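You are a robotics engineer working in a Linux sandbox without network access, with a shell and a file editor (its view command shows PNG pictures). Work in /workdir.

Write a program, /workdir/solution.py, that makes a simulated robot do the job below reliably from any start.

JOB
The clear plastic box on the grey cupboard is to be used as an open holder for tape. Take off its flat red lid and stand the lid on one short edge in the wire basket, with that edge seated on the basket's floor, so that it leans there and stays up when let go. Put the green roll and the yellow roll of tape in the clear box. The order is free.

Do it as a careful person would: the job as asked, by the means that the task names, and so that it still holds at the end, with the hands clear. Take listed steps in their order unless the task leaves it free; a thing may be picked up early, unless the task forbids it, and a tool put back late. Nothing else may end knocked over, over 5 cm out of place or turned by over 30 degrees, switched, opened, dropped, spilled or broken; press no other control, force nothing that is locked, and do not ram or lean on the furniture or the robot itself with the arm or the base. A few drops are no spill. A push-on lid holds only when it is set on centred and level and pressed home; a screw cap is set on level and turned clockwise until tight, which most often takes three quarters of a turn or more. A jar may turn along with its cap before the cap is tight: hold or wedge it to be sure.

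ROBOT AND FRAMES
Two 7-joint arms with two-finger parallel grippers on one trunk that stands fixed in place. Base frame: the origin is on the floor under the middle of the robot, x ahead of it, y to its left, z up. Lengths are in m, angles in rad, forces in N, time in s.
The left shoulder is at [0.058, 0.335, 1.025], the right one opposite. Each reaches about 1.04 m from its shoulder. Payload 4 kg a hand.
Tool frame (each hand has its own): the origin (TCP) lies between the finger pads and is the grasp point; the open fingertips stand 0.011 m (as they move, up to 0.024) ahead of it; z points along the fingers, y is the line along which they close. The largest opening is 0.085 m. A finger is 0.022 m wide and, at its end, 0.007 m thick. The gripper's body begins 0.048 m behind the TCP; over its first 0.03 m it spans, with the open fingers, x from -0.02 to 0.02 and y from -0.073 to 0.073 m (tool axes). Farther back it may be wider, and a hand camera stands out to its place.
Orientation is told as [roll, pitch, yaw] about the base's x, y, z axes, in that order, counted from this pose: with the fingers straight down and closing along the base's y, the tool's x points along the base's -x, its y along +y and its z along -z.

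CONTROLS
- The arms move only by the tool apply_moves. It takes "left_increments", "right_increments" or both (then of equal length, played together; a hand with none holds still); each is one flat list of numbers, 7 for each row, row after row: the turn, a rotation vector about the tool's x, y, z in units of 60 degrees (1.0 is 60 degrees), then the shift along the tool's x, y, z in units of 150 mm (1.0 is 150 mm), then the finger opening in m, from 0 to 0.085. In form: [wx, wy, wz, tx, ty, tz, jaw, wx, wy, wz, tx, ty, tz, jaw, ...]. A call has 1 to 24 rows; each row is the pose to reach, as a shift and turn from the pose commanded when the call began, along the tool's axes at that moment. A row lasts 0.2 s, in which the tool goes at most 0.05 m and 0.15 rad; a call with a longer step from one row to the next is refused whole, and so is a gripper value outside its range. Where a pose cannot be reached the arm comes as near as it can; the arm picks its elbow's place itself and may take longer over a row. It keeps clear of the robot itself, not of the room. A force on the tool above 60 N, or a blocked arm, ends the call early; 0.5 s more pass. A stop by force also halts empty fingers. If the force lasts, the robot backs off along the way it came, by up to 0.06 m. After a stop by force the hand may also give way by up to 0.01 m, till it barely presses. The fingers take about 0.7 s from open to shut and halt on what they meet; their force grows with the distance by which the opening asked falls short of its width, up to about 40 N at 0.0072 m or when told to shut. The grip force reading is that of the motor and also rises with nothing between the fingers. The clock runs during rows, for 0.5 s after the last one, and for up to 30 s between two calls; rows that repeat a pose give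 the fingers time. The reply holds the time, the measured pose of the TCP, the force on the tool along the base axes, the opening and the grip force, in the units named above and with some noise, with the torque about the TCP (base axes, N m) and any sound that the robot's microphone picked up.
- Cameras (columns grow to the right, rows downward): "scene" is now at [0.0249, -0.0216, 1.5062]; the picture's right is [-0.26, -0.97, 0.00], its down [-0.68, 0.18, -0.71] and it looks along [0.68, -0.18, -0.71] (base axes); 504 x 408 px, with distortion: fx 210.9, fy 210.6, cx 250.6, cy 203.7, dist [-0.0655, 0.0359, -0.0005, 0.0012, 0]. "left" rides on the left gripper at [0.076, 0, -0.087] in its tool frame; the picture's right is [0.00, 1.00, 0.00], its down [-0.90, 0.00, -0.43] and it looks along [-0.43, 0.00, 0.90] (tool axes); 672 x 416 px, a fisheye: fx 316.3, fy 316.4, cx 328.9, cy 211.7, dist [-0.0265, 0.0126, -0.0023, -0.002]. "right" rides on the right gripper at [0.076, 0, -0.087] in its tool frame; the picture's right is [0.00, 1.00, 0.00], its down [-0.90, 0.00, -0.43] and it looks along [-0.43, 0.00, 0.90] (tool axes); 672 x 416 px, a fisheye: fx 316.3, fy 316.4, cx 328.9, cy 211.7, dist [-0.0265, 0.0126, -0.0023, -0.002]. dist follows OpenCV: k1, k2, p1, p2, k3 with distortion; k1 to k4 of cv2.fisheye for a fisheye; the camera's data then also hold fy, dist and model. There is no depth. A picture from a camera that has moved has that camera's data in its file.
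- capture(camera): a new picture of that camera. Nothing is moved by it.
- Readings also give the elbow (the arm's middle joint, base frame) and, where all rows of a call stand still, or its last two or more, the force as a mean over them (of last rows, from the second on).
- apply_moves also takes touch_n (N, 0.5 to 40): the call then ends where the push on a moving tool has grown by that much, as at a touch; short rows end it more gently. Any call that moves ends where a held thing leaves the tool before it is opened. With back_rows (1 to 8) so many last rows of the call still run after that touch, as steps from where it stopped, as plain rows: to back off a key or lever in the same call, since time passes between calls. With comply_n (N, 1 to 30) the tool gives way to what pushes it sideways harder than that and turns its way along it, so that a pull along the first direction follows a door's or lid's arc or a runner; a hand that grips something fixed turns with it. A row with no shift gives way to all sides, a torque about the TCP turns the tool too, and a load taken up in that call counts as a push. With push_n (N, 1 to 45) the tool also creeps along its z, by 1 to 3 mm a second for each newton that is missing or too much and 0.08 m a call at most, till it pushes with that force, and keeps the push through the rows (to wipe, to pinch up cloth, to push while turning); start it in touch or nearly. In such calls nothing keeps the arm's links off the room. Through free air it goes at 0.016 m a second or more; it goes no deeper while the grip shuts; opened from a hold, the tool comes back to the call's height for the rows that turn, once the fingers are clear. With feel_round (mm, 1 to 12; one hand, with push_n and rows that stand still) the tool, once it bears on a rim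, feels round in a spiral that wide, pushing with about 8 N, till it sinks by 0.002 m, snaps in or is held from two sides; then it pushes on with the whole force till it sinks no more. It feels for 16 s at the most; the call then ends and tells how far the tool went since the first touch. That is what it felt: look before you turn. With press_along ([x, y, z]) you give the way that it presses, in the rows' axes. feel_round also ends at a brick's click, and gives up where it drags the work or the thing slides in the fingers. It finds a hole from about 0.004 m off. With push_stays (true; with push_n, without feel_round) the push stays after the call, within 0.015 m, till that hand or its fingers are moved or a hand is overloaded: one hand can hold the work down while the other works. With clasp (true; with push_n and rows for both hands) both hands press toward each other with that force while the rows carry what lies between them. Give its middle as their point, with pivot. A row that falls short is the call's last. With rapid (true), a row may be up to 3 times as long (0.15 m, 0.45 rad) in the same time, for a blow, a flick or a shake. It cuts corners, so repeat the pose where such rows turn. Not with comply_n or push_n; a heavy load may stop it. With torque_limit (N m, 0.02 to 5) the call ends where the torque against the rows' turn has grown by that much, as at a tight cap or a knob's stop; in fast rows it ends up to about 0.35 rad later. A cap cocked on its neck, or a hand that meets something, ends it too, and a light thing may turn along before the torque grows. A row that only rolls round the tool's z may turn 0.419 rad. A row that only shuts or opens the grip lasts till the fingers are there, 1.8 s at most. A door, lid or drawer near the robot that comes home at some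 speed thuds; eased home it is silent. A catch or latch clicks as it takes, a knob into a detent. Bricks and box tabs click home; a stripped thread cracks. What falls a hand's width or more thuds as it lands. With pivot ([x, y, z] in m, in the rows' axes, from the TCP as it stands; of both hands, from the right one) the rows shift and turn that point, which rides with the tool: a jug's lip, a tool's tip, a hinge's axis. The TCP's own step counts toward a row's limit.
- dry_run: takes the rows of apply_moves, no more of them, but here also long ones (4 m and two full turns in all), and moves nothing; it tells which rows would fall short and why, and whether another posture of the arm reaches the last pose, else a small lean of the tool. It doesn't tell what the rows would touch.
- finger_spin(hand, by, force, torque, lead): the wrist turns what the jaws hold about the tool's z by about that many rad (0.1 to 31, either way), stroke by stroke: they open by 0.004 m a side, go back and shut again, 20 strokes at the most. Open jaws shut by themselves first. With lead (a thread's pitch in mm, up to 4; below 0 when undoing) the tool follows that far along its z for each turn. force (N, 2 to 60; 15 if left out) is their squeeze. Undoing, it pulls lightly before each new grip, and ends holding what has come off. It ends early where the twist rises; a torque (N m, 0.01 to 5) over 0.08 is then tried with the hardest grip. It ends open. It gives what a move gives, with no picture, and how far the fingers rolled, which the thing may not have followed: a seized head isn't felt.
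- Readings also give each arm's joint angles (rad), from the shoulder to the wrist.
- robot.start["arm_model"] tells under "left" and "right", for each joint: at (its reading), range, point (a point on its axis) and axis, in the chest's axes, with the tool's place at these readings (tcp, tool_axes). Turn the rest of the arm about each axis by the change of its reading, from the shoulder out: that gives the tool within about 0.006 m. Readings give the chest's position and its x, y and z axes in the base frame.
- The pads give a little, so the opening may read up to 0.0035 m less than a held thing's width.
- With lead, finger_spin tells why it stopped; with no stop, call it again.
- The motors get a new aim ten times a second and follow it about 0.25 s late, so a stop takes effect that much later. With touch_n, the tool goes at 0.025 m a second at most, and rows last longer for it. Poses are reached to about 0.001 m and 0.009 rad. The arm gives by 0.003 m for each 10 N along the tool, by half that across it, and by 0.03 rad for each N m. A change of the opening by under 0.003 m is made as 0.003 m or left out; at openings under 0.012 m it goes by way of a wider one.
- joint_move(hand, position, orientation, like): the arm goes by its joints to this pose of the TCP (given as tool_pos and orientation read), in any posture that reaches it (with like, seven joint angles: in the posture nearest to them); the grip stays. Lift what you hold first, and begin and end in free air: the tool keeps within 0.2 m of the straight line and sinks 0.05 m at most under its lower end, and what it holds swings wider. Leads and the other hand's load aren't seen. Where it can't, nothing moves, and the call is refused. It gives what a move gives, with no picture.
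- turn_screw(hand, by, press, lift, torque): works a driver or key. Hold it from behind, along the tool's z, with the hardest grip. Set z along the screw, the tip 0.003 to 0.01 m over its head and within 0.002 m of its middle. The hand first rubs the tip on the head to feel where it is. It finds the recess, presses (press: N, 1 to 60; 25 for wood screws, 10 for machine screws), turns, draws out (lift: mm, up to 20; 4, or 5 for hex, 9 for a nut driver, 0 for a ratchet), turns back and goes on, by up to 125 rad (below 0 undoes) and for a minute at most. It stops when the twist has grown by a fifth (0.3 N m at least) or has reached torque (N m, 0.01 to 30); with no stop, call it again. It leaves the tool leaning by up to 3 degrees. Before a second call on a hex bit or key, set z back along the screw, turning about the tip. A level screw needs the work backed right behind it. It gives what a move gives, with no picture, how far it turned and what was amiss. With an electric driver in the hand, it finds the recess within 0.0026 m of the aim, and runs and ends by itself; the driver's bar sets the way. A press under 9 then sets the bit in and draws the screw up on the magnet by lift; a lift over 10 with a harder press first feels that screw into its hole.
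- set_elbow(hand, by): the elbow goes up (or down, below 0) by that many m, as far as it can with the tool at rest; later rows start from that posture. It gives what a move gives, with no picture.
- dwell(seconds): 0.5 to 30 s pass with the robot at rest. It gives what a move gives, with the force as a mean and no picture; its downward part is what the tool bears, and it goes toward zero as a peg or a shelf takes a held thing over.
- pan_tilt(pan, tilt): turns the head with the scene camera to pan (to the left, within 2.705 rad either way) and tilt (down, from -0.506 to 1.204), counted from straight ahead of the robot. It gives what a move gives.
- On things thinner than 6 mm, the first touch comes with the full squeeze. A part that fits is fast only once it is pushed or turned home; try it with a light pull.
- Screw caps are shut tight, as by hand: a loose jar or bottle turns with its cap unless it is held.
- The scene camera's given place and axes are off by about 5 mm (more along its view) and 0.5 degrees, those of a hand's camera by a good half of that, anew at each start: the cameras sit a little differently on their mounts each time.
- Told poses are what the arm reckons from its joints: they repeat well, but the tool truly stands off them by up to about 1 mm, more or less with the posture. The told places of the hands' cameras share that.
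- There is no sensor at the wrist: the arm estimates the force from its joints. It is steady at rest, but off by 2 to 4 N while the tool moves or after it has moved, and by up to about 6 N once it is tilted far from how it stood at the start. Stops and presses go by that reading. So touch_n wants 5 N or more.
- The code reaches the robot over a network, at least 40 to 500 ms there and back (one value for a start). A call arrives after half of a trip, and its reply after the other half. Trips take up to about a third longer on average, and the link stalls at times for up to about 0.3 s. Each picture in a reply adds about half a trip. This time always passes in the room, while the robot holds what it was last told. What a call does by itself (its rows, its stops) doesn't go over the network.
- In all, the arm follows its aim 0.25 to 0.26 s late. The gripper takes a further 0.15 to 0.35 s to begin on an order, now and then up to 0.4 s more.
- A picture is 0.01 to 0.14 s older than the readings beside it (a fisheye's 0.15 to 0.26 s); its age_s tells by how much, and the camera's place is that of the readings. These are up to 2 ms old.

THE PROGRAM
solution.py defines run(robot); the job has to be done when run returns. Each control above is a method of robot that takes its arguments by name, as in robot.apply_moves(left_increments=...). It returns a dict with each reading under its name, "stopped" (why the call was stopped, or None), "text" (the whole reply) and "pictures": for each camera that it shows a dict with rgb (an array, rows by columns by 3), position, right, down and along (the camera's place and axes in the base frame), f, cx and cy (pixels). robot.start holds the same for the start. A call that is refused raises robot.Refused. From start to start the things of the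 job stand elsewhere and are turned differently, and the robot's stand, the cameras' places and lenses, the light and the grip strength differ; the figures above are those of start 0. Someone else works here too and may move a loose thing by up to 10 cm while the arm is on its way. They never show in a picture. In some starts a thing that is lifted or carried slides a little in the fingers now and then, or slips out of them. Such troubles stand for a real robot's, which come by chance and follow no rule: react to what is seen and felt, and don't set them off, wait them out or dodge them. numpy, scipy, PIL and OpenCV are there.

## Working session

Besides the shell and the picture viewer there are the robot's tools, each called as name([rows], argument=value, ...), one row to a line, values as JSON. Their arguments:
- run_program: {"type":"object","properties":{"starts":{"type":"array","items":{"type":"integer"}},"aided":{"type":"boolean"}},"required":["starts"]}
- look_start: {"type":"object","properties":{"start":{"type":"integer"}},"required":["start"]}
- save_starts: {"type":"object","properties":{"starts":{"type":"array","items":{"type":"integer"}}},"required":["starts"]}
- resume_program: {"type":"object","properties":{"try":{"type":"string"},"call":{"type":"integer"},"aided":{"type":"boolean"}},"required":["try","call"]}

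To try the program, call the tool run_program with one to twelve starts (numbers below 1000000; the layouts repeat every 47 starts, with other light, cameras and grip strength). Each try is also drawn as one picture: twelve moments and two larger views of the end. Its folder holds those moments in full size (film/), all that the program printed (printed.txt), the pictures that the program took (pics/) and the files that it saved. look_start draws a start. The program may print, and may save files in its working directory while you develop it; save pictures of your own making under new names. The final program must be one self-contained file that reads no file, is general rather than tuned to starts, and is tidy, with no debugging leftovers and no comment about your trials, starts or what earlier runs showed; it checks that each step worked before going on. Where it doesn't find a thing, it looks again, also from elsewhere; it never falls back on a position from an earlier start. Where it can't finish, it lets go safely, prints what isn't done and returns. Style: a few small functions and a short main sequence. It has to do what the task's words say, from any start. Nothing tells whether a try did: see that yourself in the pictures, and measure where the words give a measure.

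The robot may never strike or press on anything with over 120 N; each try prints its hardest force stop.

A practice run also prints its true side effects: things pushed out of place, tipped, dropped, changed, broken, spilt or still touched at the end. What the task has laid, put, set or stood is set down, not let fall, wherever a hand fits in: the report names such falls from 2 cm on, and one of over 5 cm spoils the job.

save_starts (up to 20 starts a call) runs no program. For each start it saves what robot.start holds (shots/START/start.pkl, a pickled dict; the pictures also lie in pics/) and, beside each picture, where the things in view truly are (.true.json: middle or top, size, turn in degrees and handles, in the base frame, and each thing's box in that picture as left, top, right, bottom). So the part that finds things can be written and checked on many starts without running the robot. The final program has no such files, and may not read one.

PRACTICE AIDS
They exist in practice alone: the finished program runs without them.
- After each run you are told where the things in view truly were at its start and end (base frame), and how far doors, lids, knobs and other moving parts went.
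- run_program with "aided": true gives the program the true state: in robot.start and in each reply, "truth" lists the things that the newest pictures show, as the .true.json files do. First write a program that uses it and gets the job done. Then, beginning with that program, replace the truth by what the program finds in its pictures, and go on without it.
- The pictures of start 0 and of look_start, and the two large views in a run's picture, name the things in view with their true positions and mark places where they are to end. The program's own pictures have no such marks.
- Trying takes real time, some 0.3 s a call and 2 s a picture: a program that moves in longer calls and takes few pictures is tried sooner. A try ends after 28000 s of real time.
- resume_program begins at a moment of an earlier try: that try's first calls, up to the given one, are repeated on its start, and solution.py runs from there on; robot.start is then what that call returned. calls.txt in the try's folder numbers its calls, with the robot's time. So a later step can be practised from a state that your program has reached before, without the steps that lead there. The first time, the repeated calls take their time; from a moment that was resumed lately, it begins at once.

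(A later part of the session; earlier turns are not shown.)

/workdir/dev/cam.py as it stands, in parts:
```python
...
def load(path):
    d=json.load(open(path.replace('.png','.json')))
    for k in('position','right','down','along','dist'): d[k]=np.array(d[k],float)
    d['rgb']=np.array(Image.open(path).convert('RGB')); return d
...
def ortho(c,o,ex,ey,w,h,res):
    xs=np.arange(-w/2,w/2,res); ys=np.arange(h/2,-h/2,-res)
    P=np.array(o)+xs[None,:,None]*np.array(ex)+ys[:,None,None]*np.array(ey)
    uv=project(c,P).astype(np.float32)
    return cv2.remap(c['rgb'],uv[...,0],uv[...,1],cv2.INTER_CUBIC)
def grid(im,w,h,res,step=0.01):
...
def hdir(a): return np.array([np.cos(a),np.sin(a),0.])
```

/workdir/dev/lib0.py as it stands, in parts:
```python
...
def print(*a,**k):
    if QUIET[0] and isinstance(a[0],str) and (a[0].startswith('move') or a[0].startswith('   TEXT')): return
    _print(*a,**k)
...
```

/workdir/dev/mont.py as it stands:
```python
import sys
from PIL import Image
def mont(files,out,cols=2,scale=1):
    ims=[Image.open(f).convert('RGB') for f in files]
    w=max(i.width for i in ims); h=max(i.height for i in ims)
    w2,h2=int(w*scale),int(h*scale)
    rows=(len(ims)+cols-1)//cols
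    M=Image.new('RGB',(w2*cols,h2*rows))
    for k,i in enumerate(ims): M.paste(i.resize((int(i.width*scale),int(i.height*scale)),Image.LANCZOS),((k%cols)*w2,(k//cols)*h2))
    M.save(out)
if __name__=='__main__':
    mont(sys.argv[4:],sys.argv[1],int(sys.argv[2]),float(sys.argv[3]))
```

run_program(starts=[0,1,3,6,9,13,15,17,20,22,27,29], aided=true)

```text
start 0: the program ran to its end; ended at 25 s after 7 calls; force stops 0; side effects: none; picture: runs/027_start0/film.png
truly, at the start (base frame, m): store box middle [0.849, -0.03, 0.83], turned 45.0 degrees; lid middle [0.849, -0.03, 0.859], turned 45.0 degrees; wire basket middle [1.012, 0.067, 0.83], turned 124.0 degrees; insulating tape middle [0.673, 0.058, 0.809], turned -8.0 degrees; insulating tape middle [0.707, -0.272, 0.809], turned -174.0 degrees
truly, at the end (base frame, m): store box middle [0.849, -0.03, 0.83], turned 45.0 degrees; lid middle [0.849, -0.03, 0.859], turned 45.0 degrees; wire basket middle [1.012, 0.067, 0.83], turned 124.0 degrees; insulating tape middle [0.673, 0.058, 0.809], turned -8.0 degrees; insulating tape middle [0.707, -0.272, 0.809], turned -174.0 degrees; cleaner timer dial middle [1.0, 0.257, 0.862], turned to 0.0 degrees (shut 0.0, open 150.0); cleaner lid middle [1.094, 0.221, 0.926], turned to -0.0 degrees (shut 0.0, open 105.0); ultrasonic cleaner middle [1.088, 0.227, 0.861], turned -135.0 degrees; ultrasonic cleaner cord middle [1.153, 0.054, 0.836]; ultrasonic cleaner plug middle [1.173, 0.002, 0.98], turned -135.0 degrees; plastic jug middle [1.31, 0.288, 0.872], turned -45.0 degrees
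truly, parts that move: cleaner timer dial turns from 0 (shut) to 150 (open) degrees: 0 at the start, 0 to 0 on the way, 0 at the end; cleaner lid turns from 0 (shut) to 105 (open) degrees: -0 at the start, -0 to -0 on the way, -0 at the end
  posture (np.float64(0.22), array([-0.97,  0.23, -1.44,  2.28,  1.85,  0.31, -1.8 ]), (0.3, False))
jmove right t=12.7 p=[ 0.5288 -0.1964  1.0307] stop=None q=[-0.901, 0.304, -1.395, 2.257, 1.843, 0.361, -1.745]
  posture (0.67, array([ 0.06,  0.64, -0.48,  1.45,  0.95,  0.32, -0.78]), (0.3, False))
jmove left t=22.6 p=[0.772  0.0743 1.0301] stop=None q=[0.091, 0.649, -0.433, 1.431, 0.881, 0.307, -0.721]
  posture (0.67, array([ 0.14,  1.1 , -0.34,  0.96,  1.04,  0.22, -0.79]), (0.3, False))
jmove left t=24.9 p=[0.9337 0.0886 0.9083] stop=None q=[0.143, 1.103, -0.319, 0.948, 0.969, 0.211, -0.733]

start 1: the program ran to its end; ended at 25 s after 7 calls; force stops 0; side effects: none; picture: runs/027_start1/film.png
truly, at the start (base frame, m): store box middle [0.623, 0.523, 0.83], turned 90.0 degrees; lid middle [0.623, 0.523, 0.859], turned 90.0 degrees; wire basket middle [0.757, 0.665, 0.83], turned -176.0 degrees; insulating tape middle [0.438, 0.591, 0.809], turned -157.0 degrees; insulating tape middle [0.583, 0.378, 0.809], turned -53.0 degrees; buffed ring middle [0.496, 0.635, 0.801], turned -160.0 degrees; buffed ring middle [0.507, 0.668, 0.801], turned 100.0 degrees; buffed ring middle [0.495, 0.703, 0.801], turned 0.0 degrees; cleaner timer dial middle [0.53, 0.833, 0.862], turned to 0.0 degrees (shut 0.0, open 150.0)
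truly, at the end (base frame, m): store box middle [0.623, 0.523, 0.83], turned 90.0 degrees; lid middle [0.623, 0.523, 0.859], turned 90.0 degrees; wire basket middle [0.757, 0.665, 0.83], turned -176.0 degrees; insulating tape middle [0.438, 0.591, 0.809], turned -157.0 degrees; insulating tape middle [0.583, 0.378, 0.809], turned -53.0 degrees; ultrasonic cleaner cord middle [0.781, 0.796, 0.836]; buffed ring middle [0.507, 0.668, 0.801], turned 100.0 degrees; ultrasonic cleaner plug middle [0.831, 0.773, 0.98], turned -90.0 degrees; buffed ring middle [0.496, 0.635, 0.801], turned -160.0 degrees; buffed ring middle [0.495, 0.703, 0.801], turned 0.0 degrees; cleaner lid middle [0.621, 0.873, 0.926], turned to -0.0 degrees (shut 0.0, open 105.0); cleaner timer dial middle [0.53, 0.833, 0.862], turned to 0.0 degrees (shut 0.0, open 150.0); ultrasonic cleaner middle [0.613, 0.873, 0.861], turned -90.0 degrees; plastic jug middle [0.728, 1.073, 0.872], turned 0.0 degrees
truly, parts that move: cleaner timer dial turns from 0 (shut) to 150 (open) degrees: 0 at the start, 0 to 0 on the way, 0 at the end; cleaner lid turns from 0 (shut) to 105 (open) degrees: -0 at the start, -0 to -0 on the way, -0 at the end; cleaner start key slides from 0 (shut) to 2 (open) mm: -0 at the start, -0 to -0 on the way, -0 at the end
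  posture (0.67, array([ 0.48,  0.5 , -0.59,  1.73,  1.32,  0.28, -1.18]), (0.3, False))
jmove right t=10.7 p=[0.4928 0.1934 1.0303] stop=None q=[0.503, 0.51, -0.552, 1.709, 1.281, 0.26, -1.133]
  posture (np.float64(0.21), array([-1.73,  0.23, -1.48,  2.29,  1.85,  0.31, -1.81]), (0.3, False))
jmove left t=16.9 p=[0.4954 0.5416 1.0306] stop=None q=[-1.651, 0.293, -1.408, 2.267, 1.861, 0.353, -1.775]
  posture (np.float64(0.62), array([-0.75,  0.74, -0.45,  1.88, -0.45, -0.47,  0.64]), (0.3, True))
jmove left t=24.9 p=[0.6832 0.63   0.9087] stop=None q=[-0.733, 0.742, -0.417, 1.873, -0.415, -0.45, 0.586]

start 3: the program ran to its end; ended at 28 s after 7 calls; force stops 0; side effects: none; picture: runs/027_start3/film.png
truly, at the start (base frame, m): store box middle [0.826, -0.099, 0.83], turned 40.0 degrees; lid middle [0.826, -0.099, 0.859], turned 40.0 degrees; wire basket middle [1.002, -0.139, 0.83], turned -143.0 degrees; insulating tape middle [0.76, 0.023, 0.809], turned 29.0 degrees; insulating tape middle [0.514, -0.224, 0.809], turned 8.0 degrees
truly, at the end (base frame, m): store box middle [0.826, -0.099, 0.83], turned 40.0 degrees; lid middle [0.826, -0.099, 0.859], turned 40.0 degrees; wire basket middle [1.002, -0.139, 0.83], turned -143.0 degrees; insulating tape middle [0.76, 0.023, 0.809], turned 29.0 degrees; insulating tape middle [0.514, -0.224, 0.809], turned 8.0 degrees; ultrasonic cleaner cord middle [1.136, -0.042, 0.836]; buffed ring middle [0.829, 0.071, 0.801], turned 150.0 degrees; ultrasonic cleaner plug middle [1.151, -0.095, 0.98], turned -140.0 degrees; cleaner lid middle [1.091, 0.129, 0.926], turned to -0.0 degrees (shut 0.0, open 105.0); cleaner timer dial middle [1.001, 0.173, 0.862], turned to 0.0 degrees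 (shut 0.0, open 150.0); ultrasonic cleaner middle [1.085, 0.136, 0.861], turned -140.0 degrees
truly, parts that move: cleaner timer dial turns from 0 (shut) to 150 (open) degrees: 0 at the start, 0 to 0 on the way, 0 at the end; cleaner lid turns from 0 (shut) to 105 (open) degrees: -0 at the start, -0 to -0 on the way, -0 at the end
  posture (np.float64(0.11), array([-1.5 ,  0.22, -1.92,  2.39,  1.83,  0.31, -1.81]), (0.3, False))
jmove right t=13.1 p=[ 0.4933 -0.2392  1.0303] stop=None q=[-1.337, 0.264, -1.731, 2.36, 1.847, 0.325, -1.778]
  posture (0.67, array([ 0.16,  0.66, -0.46,  1.4 ,  0.9 ,  0.33, -0.72]), (0.3, False))
jmove left t=23.5 p=[0.7583 0.0115 1.0309] stop=None q=[0.154, 0.681, -0.485, 1.388, 0.937, 0.346, -0.738]
  posture (0.67, array([ 0.41,  1.31, -0.31,  0.43,  0.44,  0.45, -0.17]), (0.3, False))
jmove left t=27.7 p=[ 0.9296 -0.103   0.9081] stop=None q=[0.401, 1.325, -0.332, 0.419, 0.457, 0.454, -0.162]

start 6: the program ran to its end; ended at 34 s after 7 calls; force stops 0; side effects: none; picture: runs/027_start6/film.png
truly, at the start (base frame, m): store box middle [0.741, 0.055, 0.83], turned 50.0 degrees; lid middle [0.741, 0.055, 0.859], turned 50.0 degrees; wire basket middle [0.857, 0.014, 0.83], turned -133.0 degrees; insulating tape middle [0.688, -0.067, 0.809], turned 47.0 degrees; insulating tape middle [0.519, -0.05, 0.809], turned -113.0 degrees
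truly, at the end (base frame, m): store box middle [0.741, 0.055, 0.83], turned 50.0 degrees; lid middle [0.741, 0.055, 0.859], turned 50.0 degrees; wire basket middle [0.857, 0.014, 0.83], turned -133.0 degrees; insulating tape middle [0.688, -0.067, 0.809], turned 47.0 degrees; insulating tape middle [0.519, -0.05, 0.809], turned -113.0 degrees; buffed ring middle [0.716, 0.223, 0.801], turned 160.0 degrees; ultrasonic cleaner cord middle [1.038, 0.162, 0.836]; ultrasonic cleaner plug middle [1.062, 0.112, 0.98], turned -130.0 degrees; cleaner timer dial middle [0.87, 0.352, 0.862], turned to 0.0 degrees (shut 0.0, open 150.0); cleaner lid middle [0.966, 0.324, 0.926], turned to -0.0 degrees (shut 0.0, open 105.0); ultrasonic cleaner middle [0.959, 0.329, 0.861], turned -130.0 degrees
truly, parts that move: cleaner timer dial turns from 0 (shut) to 150 (open) degrees: 0 at the start, 0 to 0 on the way, 0 at the end; cleaner lid turns from 0 (shut) to 105 (open) degrees: -0 at the start, -0 to -0 on the way, -0 at the end
  posture (np.float64(0.06), array([-1.48,  0.24, -2.14,  2.44,  1.8 ,  0.31, -1.8 ]), (0.3, False))
jmove right t=13.4 p=[ 0.4405 -0.1487  1.0304] stop=None q=[-1.325, 0.262, -1.939, 2.416, 1.88, 0.309, -1.808]
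  posture (np.float64(0.59), array([-0.25,  0.41, -0.72,  1.91,  1.57,  0.28, -1.45]), (0.3, False))
jmove left t=25.7 p=[0.6563 0.1563 1.0303] stop=None q=[-0.22, 0.417, -0.675, 1.892, 1.548, 0.262, -1.426]
  posture (0.67, array([ 0.14,  0.85, -0.4 ,  1.57, -0.69, -0.31,  0.9 ]), (0.3, True))
jmove left t=33.8 p=[0.7818 0.0441 0.9087] stop=None q=[0.143, 0.862, -0.396, 1.564, -0.689, -0.311, 0.895]

start 9: the program ran to its end; ended at 35 s after 7 calls; force stops 0; side effects: none; picture: runs/027_start9/film.png
truly, at the start (base frame, m): store box middle [0.756, 0.041, 0.83], turned 50.0 degrees; lid middle [0.756, 0.041, 0.859], turned 50.0 degrees; wire basket middle [0.828, 0.177, 0.83], turned -130.0 degrees; insulating tape middle [0.868, 0.01, 0.809], turned -45.0 degrees; insulating tape middle [0.443, -0.041, 0.809], turned 170.0 degrees; buffed ring middle [0.732, 0.209, 0.801], turned 160.0 degrees
truly, at the end (base frame, m): store box middle [0.756, 0.041, 0.83], turned 50.0 degrees; lid middle [0.756, 0.041, 0.859], turned 50.0 degrees; wire basket middle [0.828, 0.177, 0.83], turned -130.0 degrees; insulating tape middle [0.868, 0.01, 0.809], turned -45.0 degrees; insulating tape middle [0.443, -0.041, 0.809], turned 170.0 degrees; buffed ring middle [0.732, 0.209, 0.801], turned 160.0 degrees; buffed ring middle [0.762, 0.227, 0.801], turned 60.0 degrees; buffed ring middle [0.775, 0.262, 0.801], turned -40.0 degrees; cleaner timer dial middle [0.885, 0.338, 0.862], turned to 0.0 degrees (shut 0.0, open 150.0); cleaner lid middle [0.981, 0.31, 0.926], turned to -0.0 degrees (shut 0.0, open 105.0); ultrasonic cleaner middle [0.975, 0.315, 0.861], turned -130.0 degrees; cleaner start key middle [0.94, 0.386, 0.856], slid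 to -0.0 (shut 0.0, open 0.002); ultrasonic cleaner cord middle [1.053, 0.147, 0.836]; ultrasonic cleaner plug middle [1.077, 0.097, 0.98], turned -130.0 degrees
truly, parts that move: cleaner timer dial turns from 0 (shut) to 150 (open) degrees: 0 at the start, 0 to 0 on the way, 0 at the end; cleaner lid turns from 0 (shut) to 105 (open) degrees: -0 at the start, -0 to -0 on the way, -0 at the end; cleaner start key slides from 0 (shut) to 2 (open) mm: -0 at the start, -0 to -0 on the way, -0 at the end
  posture (np.float64(0.08), array([-1.44,  0.23, -2.06,  2.42,  1.81,  0.31, -1.81]), (0.3, False))
jmove right t=13.6 p=[ 0.4541 -0.1586  1.0306] stop=None q=[-1.258, 0.274, -1.852, 2.396, 1.878, 0.328, -1.803]
  posture (np.float64(0.64), array([-0.19,  0.44, -0.68,  1.86,  1.5 ,  0.27, -1.37]), (0.3, False))
jmove left t=26.2 p=[0.6715 0.1436 1.0305] stop=None q=[-0.143, 0.438, -0.606, 1.84, 1.485, 0.251, -1.367]
  posture (np.float64(0.65), array([-0.1 ,  0.75, -0.44,  1.85, -0.47, -0.45,  0.66]), (0.3, True))
jmove left t=34.6 p=[0.748  0.1931 0.9086] stop=None q=[-0.082, 0.754, -0.41, 1.84, -0.421, -0.431, 0.599]

start 13: the program ran to its end; ended at 29 s after 7 calls; force stops 0; side effects: none; picture: runs/027_start13/film.png
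truly, at the start (base frame, m): store box middle [0.78, -0.094, 0.83], turned 43.0 degrees; lid middle [0.78, -0.094, 0.859], turned 43.0 degrees; wire basket middle [0.876, 0.01, 0.83], turned 136.0 degrees; insulating tape middle [0.615, -0.105, 0.809], turned -49.0 degrees; insulating tape middle [0.544, -0.203, 0.809], turned 36.0 degrees
truly, at the end (base frame, m): store box middle [0.78, -0.094, 0.83], turned 43.0 degrees; lid middle [0.78, -0.094, 0.859], turned 43.0 degrees; wire basket middle [0.876, 0.01, 0.83], turned 136.0 degrees; insulating tape middle [0.615, -0.105, 0.809], turned -49.0 degrees; insulating tape middle [0.544, -0.203, 0.809], turned 36.0 degrees; buffed ring middle [0.775, 0.076, 0.801], turned 153.0 degrees; buffed ring middle [0.807, 0.09, 0.801], turned 53.0 degrees; buffed ring middle [0.824, 0.123, 0.801], turned -47.0 degrees; cleaner timer dial middle [0.942, 0.186, 0.862], turned to 0.0 degrees (shut 0.0, open 150.0); cleaner lid middle [1.034, 0.147, 0.926], turned to -0.0 degrees (shut 0.0, open 105.0); ultrasonic cleaner middle [1.028, 0.153, 0.861], turned -137.0 degrees; cleaner start key middle [1.002, 0.228, 0.856], slid to -0.0 (shut 0.0, open 0.002); ultrasonic cleaner cord middle [1.087, -0.022, 0.836]; ultrasonic cleaner plug middle [1.105, -0.075, 0.98], turned -137.0 degrees
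truly, parts that move: cleaner timer dial turns from 0 (shut) to 150 (open) degrees: 0 at the start, 0 to 0 on the way, 0 at the end; cleaner lid turns from 0 (shut) to 105 (open) degrees: -0 at the start, -0 to -0 on the way, -0 at the end; cleaner start key slides from 0 (shut) to 2 (open) mm: -0 at the start, -0 to -0 on the way, -0 at the end
  posture (np.float64(0.02), array([-1.91,  0.26, -2.34,  2.48,  1.75,  0.31, -1.76]), (0.3, False))
jmove right t=13.1 p=[ 0.4536 -0.2454  1.0302] stop=None q=[-1.737, 0.281, -2.115, 2.452, 1.819, 0.302, -1.756]
  posture (0.67, array([ 0.11,  0.57, -0.53,  1.58,  1.13,  0.29, -0.97]), (0.3, False))
jmove left t=23.8 p=[0.711  0.0218 1.0306] stop=None q=[0.14, 0.579, -0.476, 1.567, 1.061, 0.276, -0.904]
  posture (0.67, array([ 0.15,  0.88, -0.39,  1.5 ,  2.35,  0.27, -2.14]), (0.3, False))
jmove left t=28.7 p=[0.8002 0.039  0.9083] stop=None q=[0.169, 0.887, -0.36, 1.487, 2.389, 0.26, -2.194]

start 15: the program ran to its end; ended at 31 s after 7 calls; force stops 0; side effects: none; picture: runs/027_start15/film.png
truly, at the start (base frame, m): store box middle [0.798, 0.026, 0.83], turned 46.0 degrees; lid middle [0.798, 0.026, 0.859], turned 46.0 degrees; wire basket middle [0.871, 0.351, 0.83], turned -111.0 degrees; insulating tape middle [0.615, -0.087, 0.809], turned -133.0 degrees; insulating tape middle [0.705, 0.12, 0.809], turned -60.0 degrees
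truly, at the end (base frame, m): store box middle [0.798, 0.026, 0.83], turned 46.0 degrees; lid middle [0.798, 0.026, 0.859], turned 46.0 degrees; wire basket middle [0.871, 0.351, 0.83], turned -111.0 degrees; insulating tape middle [0.615, -0.087, 0.809], turned -133.0 degrees; insulating tape middle [0.705, 0.12, 0.809], turned -60.0 degrees; cleaner timer dial middle [0.945, 0.315, 0.862], turned to 0.0 degrees (shut 0.0, open 150.0); buffed ring middle [0.815, 0.211, 0.801], turned 56.0 degrees; buffed ring middle [0.784, 0.195, 0.801], turned 156.0 degrees; cleaner start key middle [1.002, 0.36, 0.856], slid to -0.0 (shut 0.0, open 0.002); ultrasonic cleaner middle [1.032, 0.286, 0.861], turned -134.0 degrees; cleaner lid middle [1.039, 0.28, 0.926], turned to -0.0 degrees (shut 0.0, open 105.0); ultrasonic cleaner cord middle [1.101, 0.114, 0.836]; ultrasonic cleaner plug middle [1.121, 0.063, 0.98], turned -134.0 degrees
truly, parts that move: cleaner lid turns from 0 (shut) to 105 (open) degrees: -0 at the start, -0 to -0 on the way, -0 at the end; cleaner timer dial turns from 0 (shut) to 150 (open) degrees: 0 at the start, 0 to 0 on the way, 0 at the end; cleaner start key slides from 0 (shut) to 2 (open) mm: -0 at the start, -0 to -0 on the way, -0 at the end
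  posture (np.float64(0.15), array([-1.15,  0.22, -1.74,  2.35,  1.85,  0.31, -1.82]), (0.3, False))
jmove right t=13.4 p=[ 0.4846 -0.1579  1.0307] stop=None q=[-1.023, 0.272, -1.6, 2.327, 1.866, 0.332, -1.785]
  posture (0.67, array([-0.08,  0.52, -0.57,  1.69,  1.28,  0.28, -1.13]), (0.3, False))
jmove left t=23.8 p=[0.718  0.1255 1.0298] stop=None q=[-0.058, 0.527, -0.532, 1.677, 1.234, 0.264, -1.084]
  posture (0.67, array([-0.3 ,  0.79, -0.43,  1.75, -0.53, -0.39,  0.73]), (0.3, True))
jmove left t=30.3 p=[0.79   0.3492 0.9085] stop=None q=[-0.295, 0.796, -0.414, 1.738, -0.496, -0.386, 0.691]

start 17: the program ran to its end; ended at 28 s after 7 calls; force stops 0; side effects: none; picture: runs/027_start17/film.png
truly, at the start (base frame, m): store box middle [0.752, -0.121, 0.83], turned 39.0 degrees; lid middle [0.752, -0.121, 0.859], turned 39.0 degrees; wire basket middle [0.98, -0.152, 0.83], turned -149.0 degrees; insulating tape middle [0.879, 0.001, 0.809], turned 139.0 degrees; insulating tape middle [0.599, -0.156, 0.809], turned -177.0 degrees
truly, at the end (base frame, m): store box middle [0.752, -0.121, 0.83], turned 39.0 degrees; lid middle [0.752, -0.121, 0.859], turned 39.0 degrees; wire basket middle [0.98, -0.152, 0.83], turned -149.0 degrees; insulating tape middle [0.879, 0.001, 0.809], turned 139.0 degrees; insulating tape middle [0.599, -0.156, 0.809], turned -177.0 degrees; ultrasonic cleaner cord middle [1.063, -0.072, 0.836]; ultrasonic cleaner plug middle [1.077, -0.126, 0.98], turned -141.0 degrees; cleaner lid middle [1.023, 0.1, 0.926], turned to -0.0 degrees (shut 0.0, open 105.0); buffed ring middle [0.759, 0.049, 0.801], turned 149.0 degrees; ultrasonic cleaner middle [1.018, 0.107, 0.861], turned -141.0 degrees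; cleaner timer dial middle [0.934, 0.147, 0.862], turned to 0.0 degrees (shut 0.0, open 150.0); plastic jug middle [1.246, 0.143, 0.872], turned -51.0 degrees
truly, parts that move: cleaner timer dial turns from 0 (shut) to 150 (open) degrees: 0 at the start, 0 to 0 on the way, 0 at the end; cleaner lid turns from 0 (shut) to 105 (open) degrees: -0 at the start, -0 to -0 on the way, -0 at the end
  posture (np.float64(-0.05), array([-2.21,  0.33, -2.65,  2.55,  1.59,  0.3 , -1.63]), (0.3, False))
jmove right t=12.8 p=[ 0.417  -0.257   1.0303] stop=None q=[-1.93, 0.38, -2.358, 2.529, 1.662, 0.37, -1.625]
  posture (0.67, array([ 0.14,  0.56, -0.54,  1.61,  1.16,  0.29, -1.01]), (0.3, False))
jmove left t=23.5 p=[ 0.6894 -0.0047  1.0304] stop=None q=[0.188, 0.562, -0.468, 1.599, 1.112, 0.264, -0.967]
  posture (0.67, array([ 0.41,  1.25, -0.32,  0.58,  0.53,  0.38, -0.27]), (0.3, False))
jmove left t=27.6 p=[ 0.9082 -0.1146  0.9086] stop=None q=[0.407, 1.262, -0.319, 0.565, 0.534, 0.384, -0.269]

start 20: the program ran to its end; ended at 27 s after 7 calls; force stops 0; side effects: none; picture: runs/027_start20/film.png
truly, at the start (base frame, m): store box middle [0.825, -0.137, 0.83], turned 38.0 degrees; lid middle [0.825, -0.137, 0.859], turned 38.0 degrees; wire basket middle [0.754, -0.003, 0.83], turned -44.0 degrees; insulating tape middle [0.673, -0.067, 0.809], turned -31.0 degrees; insulating tape middle [0.593, -0.113, 0.809], turned -123.0 degrees
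truly, at the end (base frame, m): store box middle [0.825, -0.137, 0.83], turned 38.0 degrees; lid middle [0.825, -0.137, 0.859], turned 38.0 degrees; wire basket middle [0.754, -0.003, 0.83], turned -44.0 degrees; insulating tape middle [0.673, -0.067, 0.809], turned -31.0 degrees; insulating tape middle [0.593, -0.113, 0.809], turned -123.0 degrees; buffed ring middle [0.834, 0.033, 0.801], turned 148.0 degrees; buffed ring middle [0.867, 0.044, 0.801], turned 48.0 degrees; buffed ring middle [0.886, 0.076, 0.801], turned -52.0 degrees; cleaner timer dial middle [1.01, 0.129, 0.862], turned to 0.0 degrees (shut 0.0, open 150.0); cleaner start key middle [1.073, 0.165, 0.856], slid to -0.0 (shut 0.0, open 0.002); ultrasonic cleaner middle [1.093, 0.089, 0.861], turned -142.0 degrees; cleaner lid middle [1.098, 0.082, 0.926], turned to -0.0 degrees (shut 0.0, open 105.0)
truly, parts that move: cleaner timer dial turns from 0 (shut) to 150 (open) degrees: 0 at the start, 0 to 0 on the way, 0 at the end; cleaner lid turns from 0 (shut) to 105 (open) degrees: -0 at the start, -0 to -0 on the way, -0 at the end; cleaner start key slides from 0 (shut) to 2 (open) mm: -0 at the start, -0 to -0 on the way, -0 at the end
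  posture (np.float64(0.09), array([-1.66,  0.23, -2.03,  2.41,  1.82,  0.31, -1.81]), (0.3, False))
jmove right t=12.3 p=[ 0.4869 -0.2628  1.0301] stop=None q=[-1.484, 0.264, -1.829, 2.389, 1.866, 0.333, -1.801]
  posture (0.67, array([ 0.23,  0.7 , -0.44,  1.33,  0.82,  0.36, -0.64]), (0.3, False))
jmove left t=22.2 p=[ 0.7618 -0.0241  1.0305] stop=None q=[0.244, 0.709, -0.408, 1.309, 0.754, 0.349, -0.578]
  posture (np.float64(0.6), array([ 0.14,  0.73, -0.45,  1.9 , -0.45, -0.47,  0.63]), (0.3, True))
jmove left t=27.0 p=[0.6803 0.0325 0.9083] stop=None q=[0.152, 0.742, -0.429, 1.89, -0.401, -0.473, 0.581]

start 22: the program ran to its end; ended at 31 s after 7 calls; force stops 0; side effects: none; picture: runs/027_start22/film.png
truly, at the start (base frame, m): store box middle [0.802, 0.086, 0.83], turned 49.0 degrees; lid middle [0.802, 0.086, 0.859], turned 49.0 degrees; wire basket middle [0.876, 0.22, 0.83], turned -131.0 degrees; insulating tape middle [0.941, 0.14, 0.809], turned 66.0 degrees; insulating tape middle [0.506, -0.013, 0.809], turned 150.0 degrees
truly, at the end (base frame, m): store box middle [0.802, 0.086, 0.83], turned 49.0 degrees; lid middle [0.802, 0.086, 0.859], turned 49.0 degrees; wire basket middle [0.876, 0.22, 0.83], turned -131.0 degrees; insulating tape middle [0.941, 0.14, 0.809], turned 66.0 degrees; insulating tape middle [0.506, -0.013, 0.809], turned 150.0 degrees; buffed ring middle [0.78, 0.254, 0.801], turned 159.0 degrees; buffed ring middle [0.81, 0.271, 0.801], turned 59.0 degrees; buffed ring middle [0.823, 0.306, 0.801], turned -41.0 degrees; cleaner timer dial middle [0.935, 0.381, 0.862], turned to 0.0 degrees (shut 0.0, open 150.0); cleaner lid middle [1.031, 0.35, 0.926], turned to -0.0 degrees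 (shut 0.0, open 105.0); ultrasonic cleaner middle [1.024, 0.356, 0.861], turned -131.0 degrees; cleaner start key middle [0.991, 0.428, 0.856], slid to -0.0 (shut 0.0, open 0.002); ultrasonic cleaner cord middle [1.1, 0.187, 0.836]; ultrasonic cleaner plug middle [1.123, 0.137, 0.98], turned -131.0 degrees
truly, parts that move: cleaner lid turns from 0 (shut) to 105 (open) degrees: -0 at the start, -0 to -0 on the way, -0 at the end; cleaner timer dial turns from 0 (shut) to 150 (open) degrees: 0 at the start, 0 to 0 on the way, 0 at the end; cleaner start key slides from 0 (shut) to 2 (open) mm: -0 at the start, -0 to -0 on the way, -0 at the end
  posture (np.float64(0.22), array([-0.78,  0.23, -1.43,  2.28,  1.85,  0.31, -1.8 ]), (0.3, False))
jmove right t=13.0 p=[ 0.4999 -0.1155  1.0309] stop=None q=[-0.712, 0.295, -1.37, 2.251, 1.848, 0.342, -1.756]
  posture (0.67, array([-0.19,  0.49, -0.6 ,  1.75,  1.35,  0.28, -1.21]), (0.3, False))
jmove left t=23.5 p=[0.7167 0.1785 1.0304] stop=None q=[-0.171, 0.504, -0.576, 1.728, 1.325, 0.265, -1.178]
  posture (0.67, array([-0.13,  0.8 , -0.42,  1.7 , -0.57, -0.37,  0.76]), (0.3, True))
jmove left t=30.6 p=[0.7953 0.2314 0.9085] stop=None q=[-0.126, 0.812, -0.405, 1.695, -0.532, -0.363, 0.726]

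start 27: the program ran to its end; ended at 31 s after 7 calls; force stops 0; side effects: none; picture: runs/027_start27/film.png
truly, at the start (base frame, m): store box middle [0.789, 0.114, 0.83], turned 51.0 degrees; lid middle [0.789, 0.114, 0.859], turned 51.0 degrees; wire basket middle [0.701, 0.223, 0.83], turned 119.0 degrees; insulating tape middle [0.77, 0.393, 0.809], turned -53.0 degrees; insulating tape middle [0.686, -0.07, 0.809], turned 34.0 degrees
truly, at the end (base frame, m): store box middle [0.789, 0.114, 0.83], turned 51.0 degrees; lid middle [0.789, 0.114, 0.859], turned 51.0 degrees; wire basket middle [0.701, 0.223, 0.83], turned 119.0 degrees; insulating tape middle [0.77, 0.393, 0.809], turned -53.0 degrees; insulating tape middle [0.686, -0.07, 0.809], turned 34.0 degrees; buffed ring middle [0.76, 0.281, 0.801], turned 161.0 degrees; buffed ring middle [0.79, 0.3, 0.801], turned 61.0 degrees; buffed ring middle [0.801, 0.335, 0.801], turned -39.0 degrees; cleaner timer dial middle [0.91, 0.414, 0.862], turned to 0.0 degrees (shut 0.0, open 150.0); ultrasonic cleaner middle [1.0, 0.393, 0.861], turned -129.0 degrees; cleaner start key middle [0.963, 0.464, 0.856], slid to -0.0 (shut 0.0, open 0.002); cleaner lid middle [1.007, 0.388, 0.926], turned to -0.0 degrees (shut 0.0, open 105.0)
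truly, parts that move: cleaner timer dial turns from 0 (shut) to 150 (open) degrees: 0 at the start, 0 to 0 on the way, 0 at the end; cleaner lid turns from 0 (shut) to 105 (open) degrees: -0 at the start, -0 to -0 on the way, -0 at the end; cleaner start key slides from 0 (shut) to 2 (open) mm: -0 at the start, -0 to -0 on the way, -0 at the end
  posture (np.float64(0.23), array([-0.71,  0.24, -1.4 ,  2.27,  1.85,  0.31, -1.8 ]), (0.3, False))
jmove right t=13.0 p=[ 0.4944 -0.0984  1.0298] stop=None q=[-0.654, 0.309, -1.363, 2.243, 1.829, 0.363, -1.738]
  posture (0.67, array([-0.26,  0.46, -0.65,  1.81,  1.45,  0.27, -1.31]), (0.3, False))
jmove left t=25.1 p=[0.7002 0.2033 1.0307] stop=None q=[-0.213, 0.459, -0.574, 1.798, 1.415, 0.25, -1.29]
  posture (np.float64(0.21), array([-0.23,  0.61, -0.53,  2.29, -0.32, -0.72,  0.46]), (0.3, True))
jmove left t=31.3 p=[0.6207 0.2362 0.9088] stop=None q=[-0.23, 0.627, -0.527, 2.279, -0.307, -0.723, 0.457]

start 29: the program ran to its end; ended at 27 s after 7 calls; force stops 0; side effects: none; picture: runs/027_start29/film.png
truly, at the start (base frame, m): store box middle [0.796, -0.129, 0.83], turned 40.0 degrees; lid middle [0.796, -0.129, 0.859], turned 40.0 degrees; wire basket middle [0.916, -0.202, 0.83], turned 107.0 degrees; insulating tape middle [0.703, -0.073, 0.809], turned -136.0 degrees; insulating tape middle [0.723, -0.263, 0.809], turned 94.0 degrees
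truly, at the end (base frame, m): store box middle [0.796, -0.129, 0.83], turned 40.0 degrees; lid middle [0.796, -0.129, 0.859], turned 40.0 degrees; wire basket middle [0.916, -0.202, 0.83], turned 107.0 degrees; insulating tape middle [0.703, -0.073, 0.809], turned -136.0 degrees; insulating tape middle [0.723, -0.263, 0.809], turned 94.0 degrees; buffed ring middle [0.8, 0.041, 0.801], turned 150.0 degrees; buffed ring middle [0.852, 0.085, 0.801], turned -50.0 degrees; ultrasonic cleaner plug middle [1.121, -0.128, 0.98], turned -140.0 degrees; ultrasonic cleaner cord middle [1.107, -0.075, 0.836]; cleaner lid middle [1.063, 0.097, 0.926], turned to -0.0 degrees (shut 0.0, open 105.0); ultrasonic cleaner middle [1.058, 0.104, 0.861], turned -140.0 degrees
truly, parts that move: cleaner timer dial turns from 0 (shut) to 150 (open) degrees: 0 at the start, 0 to 0 on the way, 0 at the end; cleaner lid turns from 0 (shut) to 105 (open) degrees: -0 at the start, -0 to -0 on the way, -0 at the end
  posture (np.float64(0.03), array([-1.91,  0.25, -2.29,  2.47,  1.77,  0.31, -1.77]), (0.3, False))
jmove right t=13.2 p=[ 0.4617 -0.2626  1.0304] stop=None q=[-1.735, 0.274, -2.073, 2.442, 1.822, 0.307, -1.763]
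  posture (0.67, array([ 0.19,  0.64, -0.48,  1.46,  0.97,  0.32, -0.79]), (0.3, False))
jmove left t=23.3 p=[ 0.7309 -0.013   1.03  ] stop=None q=[0.194, 0.649, -0.473, 1.443, 0.958, 0.318, -0.78]
  posture (0.67, array([ 0.44,  1.15, -0.33,  0.83,  0.8 ,  0.27, -0.55]), (0.3, False))
jmove left t=26.5 p=[ 0.8474 -0.1588  0.9083] stop=None q=[0.438, 1.161, -0.346, 0.822, 0.834, 0.267, -0.565]
```

```bash
cd /workdir; ls runs/027_start0 runs/027_start0/pics; python3 dev/mont.py m.png 3 0.9 $(for s in 0 6 17 27; do ls runs/027_start$s/pics/00[3-7]_{left,right}.png; done)
```

```text
runs/027_start0:
calls.txt
film
film.png
log.pkl
pics
printed.txt
solution.py

runs/027_start0/pics:
000_left.json
000_left.png
000_right.json
000_right.png
000_scene.json
000_scene.png
005_left.json
005_left.png
006_right.json
006_right.png
007_scene.json
007_scene.png
009_left.json
009_left.png
```

View /workdir/m.png

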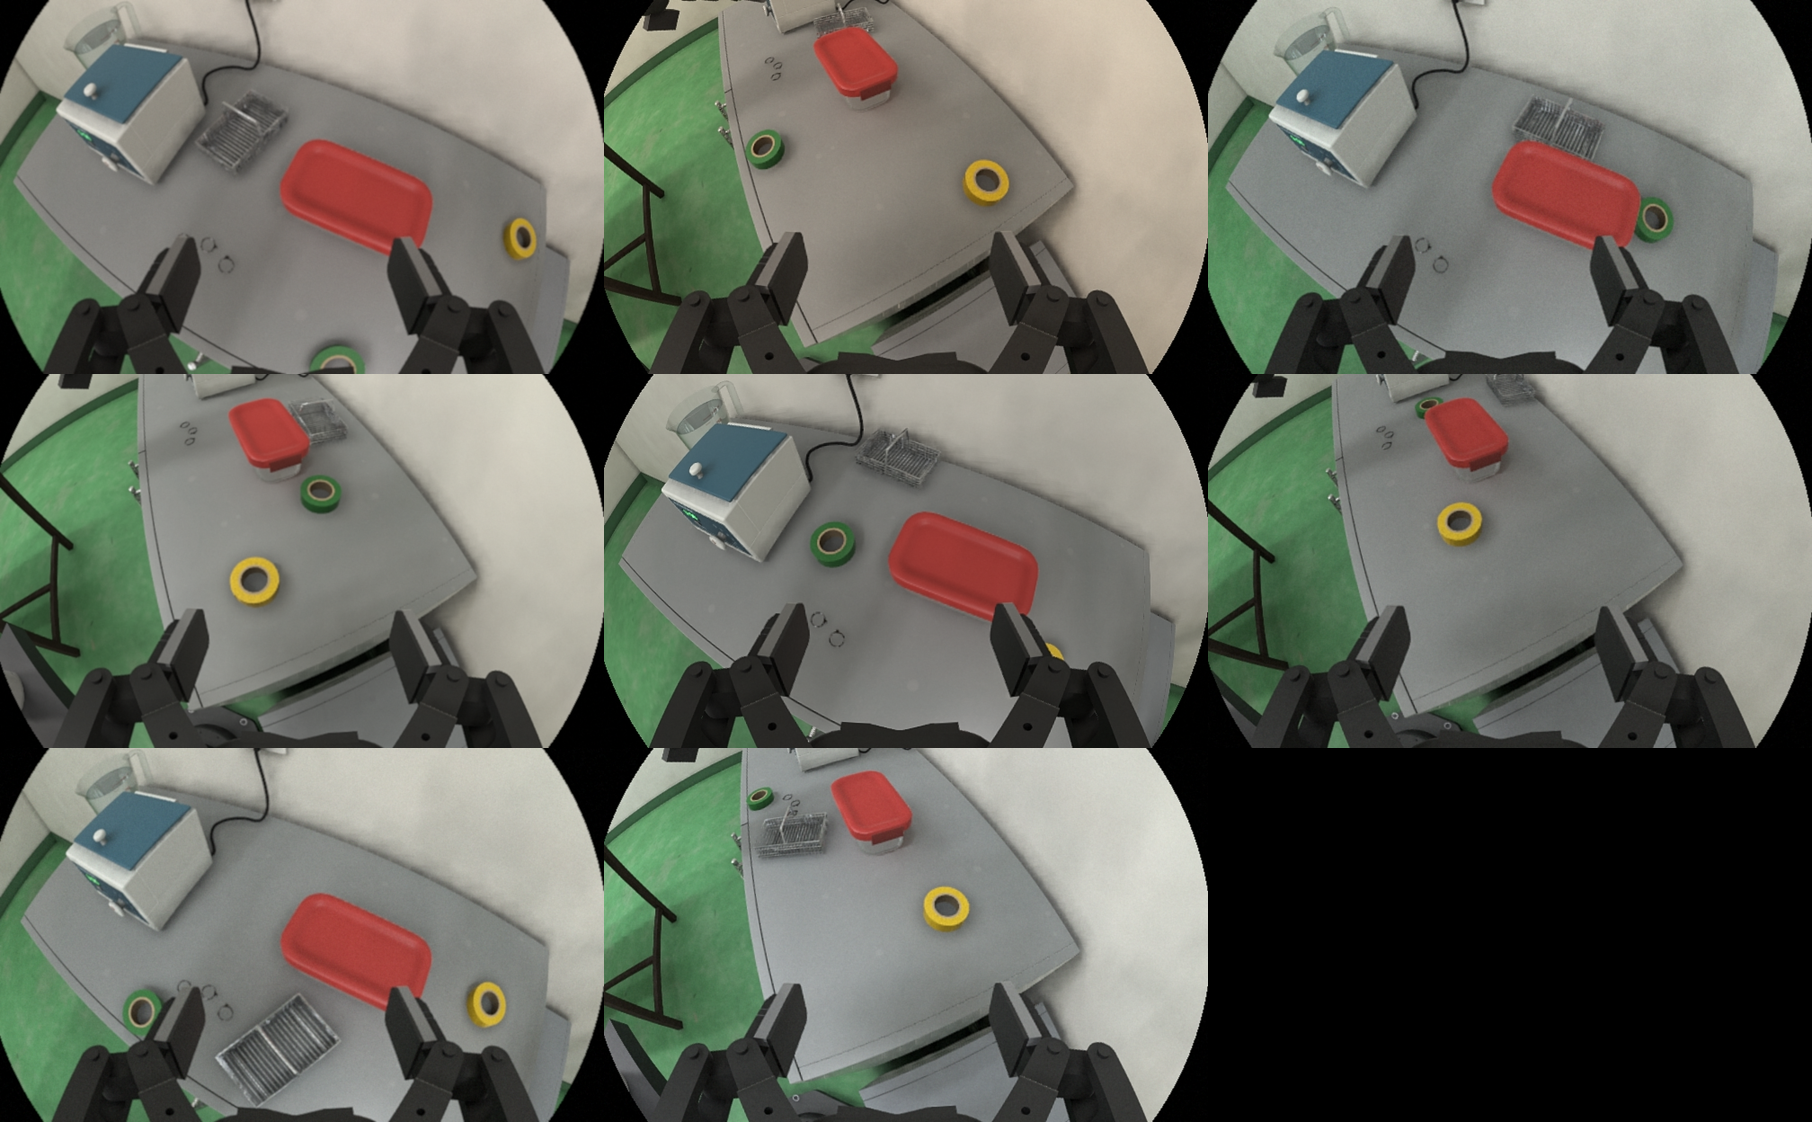

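```bash
cd /workdir; cat > dev/data.py <<'E'
import pickle,glob,numpy as np,sys
sys.path.insert(0,'/workdir/dev')
from cam import *
def logs(pat):
    for d in sorted(glob.glob(f'/workdir/runs/{pat}'),key=lambda s:int(s.split('start')[1])):
        L=pickle.load(open(d+'/log.pkl','rb')); T={}
        for c,p,t in L:
            for k in('position','right','down','along','dist'): p[k]=np.array(p[k],float)
            for x in t: T[x['name']+(str(x['centre']) if 'tape' in x['name'] else '')]=x
        yield int(d.split('start')[1]),[p for c,p,t in L],T
E
python3 - <<'E'
import sys; sys.path.insert(0,'/workdir/dev')
from data import *
ims=[]
for s,P,T in logs('027_*'):
    if s==0:
        for k,v in T.items(): 
            a=np.radians(T['lid']['yaw']); u=hdir(a); n=hdir(a-np.pi/2); d=np.array(v['centre'])-T['lid']['centre']
            print(k,round(d@u,3),round(d@n,3),v['size'],v['foot_top_z'])
        c=np.array(T['lid']['centre']); c[2]=0.8
        top=np.vstack([grid(ortho(P[i],c+0.1*u,-u,n,1.1,0.56,0.00125),1.1,0.56,0.00125,0.05) for i in(0,1)])
    b=T['wire basket']; a=np.radians(b['yaw']); c=np.array(b['centre']); c[2]=0.832
    im=ortho(P[3],c,hdir(a),hdir(a+np.pi/2),0.18,0.14,0.000625); 
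    cv2.rectangle(im,(144-99,112-62),(144+99,112+62),(255,255,0),1); ims.append(im[:224,:288])
M=np.vstack([np.hstack(ims[i:i+3]) for i in range(0,12,3)])
Image.fromarray(np.hstack([top[:896],M])).save('/workdir/m.png')
E
```

```text
store box 0.0 0.0 [0.162, 0.09, 0.061] [0.8, 0.861]
lid 0.0 0.0 [0.17, 0.098, 0.017] [0.851, 0.868]
wire basket 0.184 0.047 [0.124, 0.077, 0.06] [0.8, 0.86]
insulating tape[0.673, 0.058, 0.809] -0.062 -0.187 [0.062, 0.062, 0.019] [0.8, 0.819]
insulating tape[0.707, -0.272, 0.809] -0.272 0.071 [0.062, 0.062, 0.019] [0.8, 0.819]
buffed ring 0.145 -0.117 [0.024, 0.023, 0.003] [0.8, 0.803]Traceback (most recent call last):
  File "<stdin>", line 8, in <module>
KeyError: 'size'
```

View /workdir/m.png

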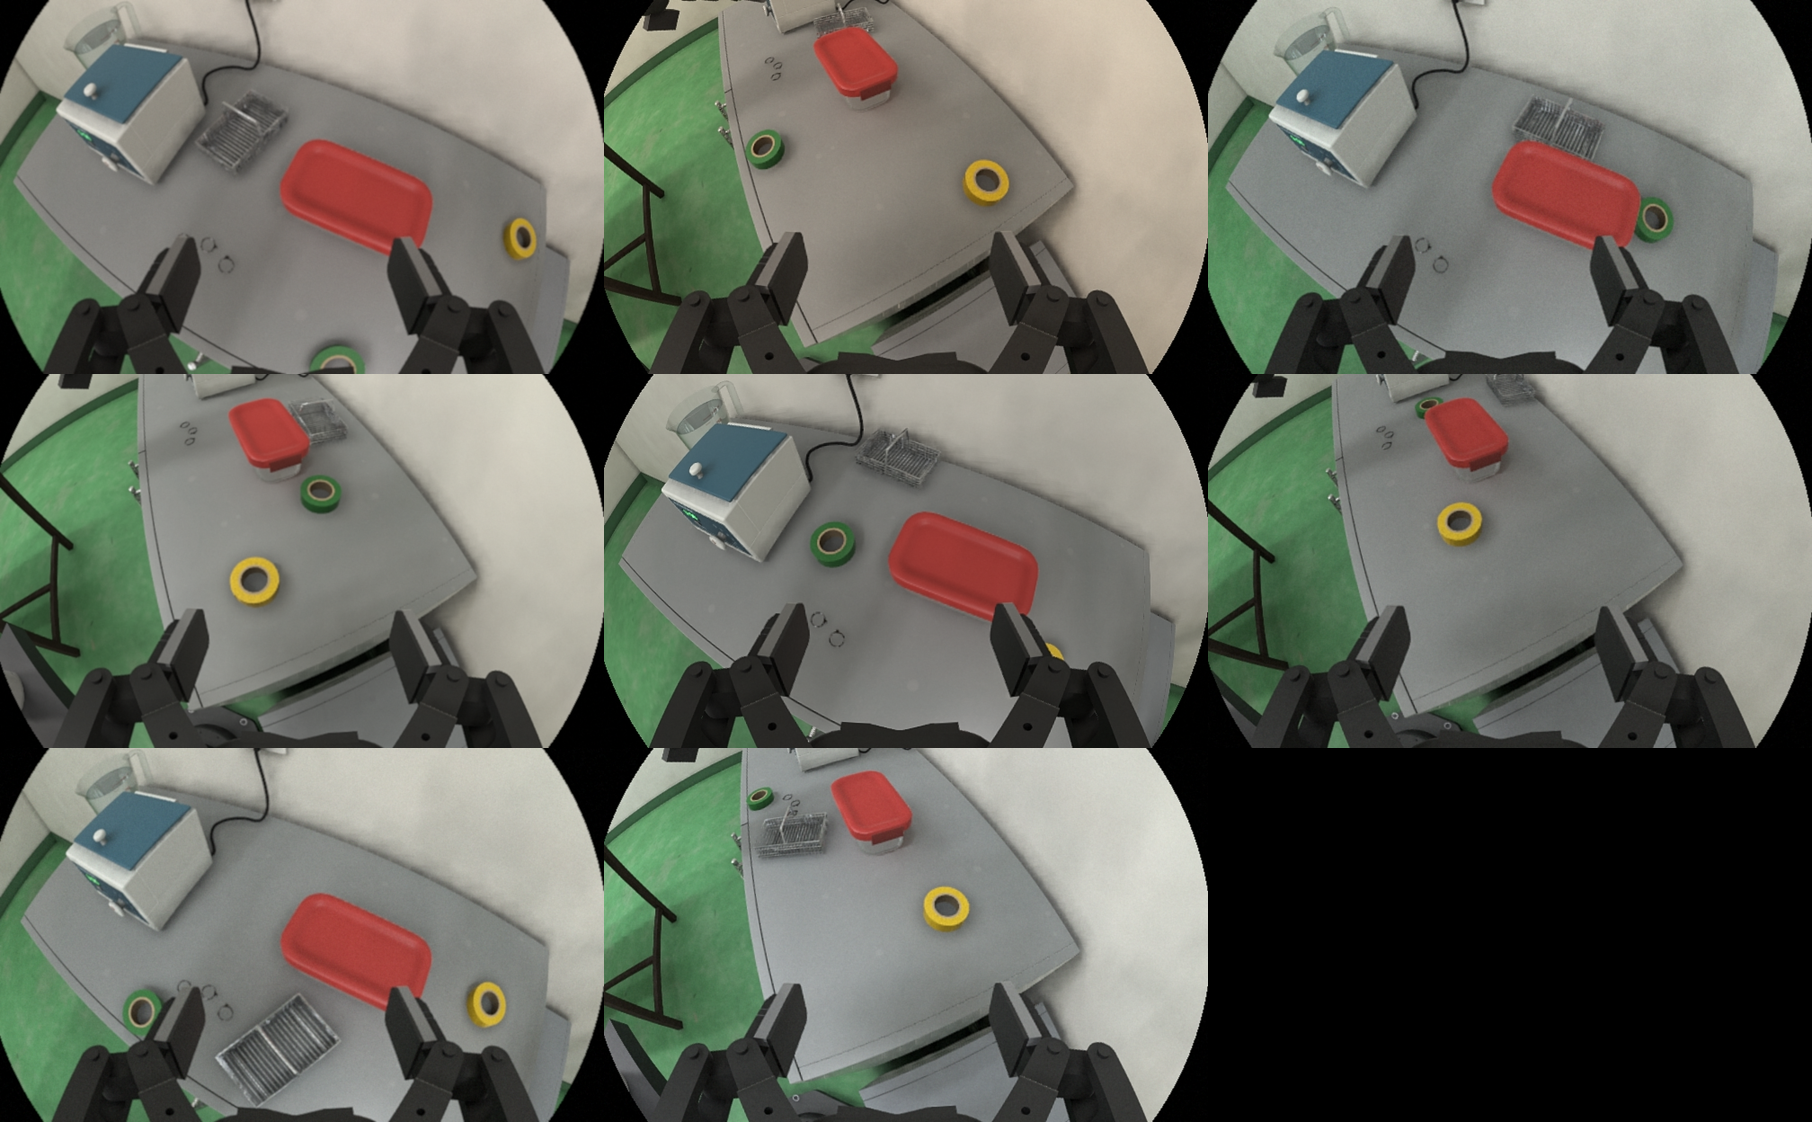

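```bash
cd /workdir; python3 - <<'E'
import sys; sys.path.insert(0,'/workdir/dev')
from data import *
ims=[]
for s,P,T in logs('027_*'):
    if s==0:
        for k,v in list(T.items())[5:]: 
            a=np.radians(T['lid']['yaw']); u=hdir(a); n=hdir(a-np.pi/2); d=np.array(v['centre'])-T['lid']['centre']
            print(k,round(d@u,3),round(d@n,3),v.get('size'),v.get('foot_top_z'))
        c=np.array(T['lid']['centre']); c[2]=0.8
        top=np.vstack([grid(ortho(P[i],c+0.1*u,-u,n,1.1,0.56,0.00125),1.1,0.56,0.00125,0.05)[:448] for i in(0,1)])
    b=T['wire basket']; a=np.radians(b['yaw']); c=np.array(b['centre']); c[2]=0.832
    im=ortho(P[3],c,hdir(a),hdir(a+np.pi/2),0.18,0.14,0.000625); 
    for x in(-99,99):
        for y in(-62,62): cv2.circle(im,(144+x,112+y),2,(255,255,0),-1)
    ims.append(im[:224,:288])
M=np.vstack([np.hstack(ims[i:i+3]) for i in range(0,12,3)])
Image.fromarray(np.hstack([top[:896],M])).save('/workdir/m.png')
E
```

```text
buffed ring 0.145 -0.117 [0.024, 0.023, 0.003] [0.8, 0.803]
cleaner timer dial 0.31 -0.096 None None
cleaner lid 0.351 -0.004 None None
ultrasonic cleaner 0.351 -0.013 [0.176, 0.145, 0.122] [0.8, 0.922]
ultrasonic cleaner plug 0.252 0.206 [0.036, 0.04, 0.043] [0.96, 1.0]
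ultrasonic cleaner cord 0.274 0.156 None None
plastic jug 0.551 0.101 [0.173, 0.12, 0.145] [0.8, 0.945]
```

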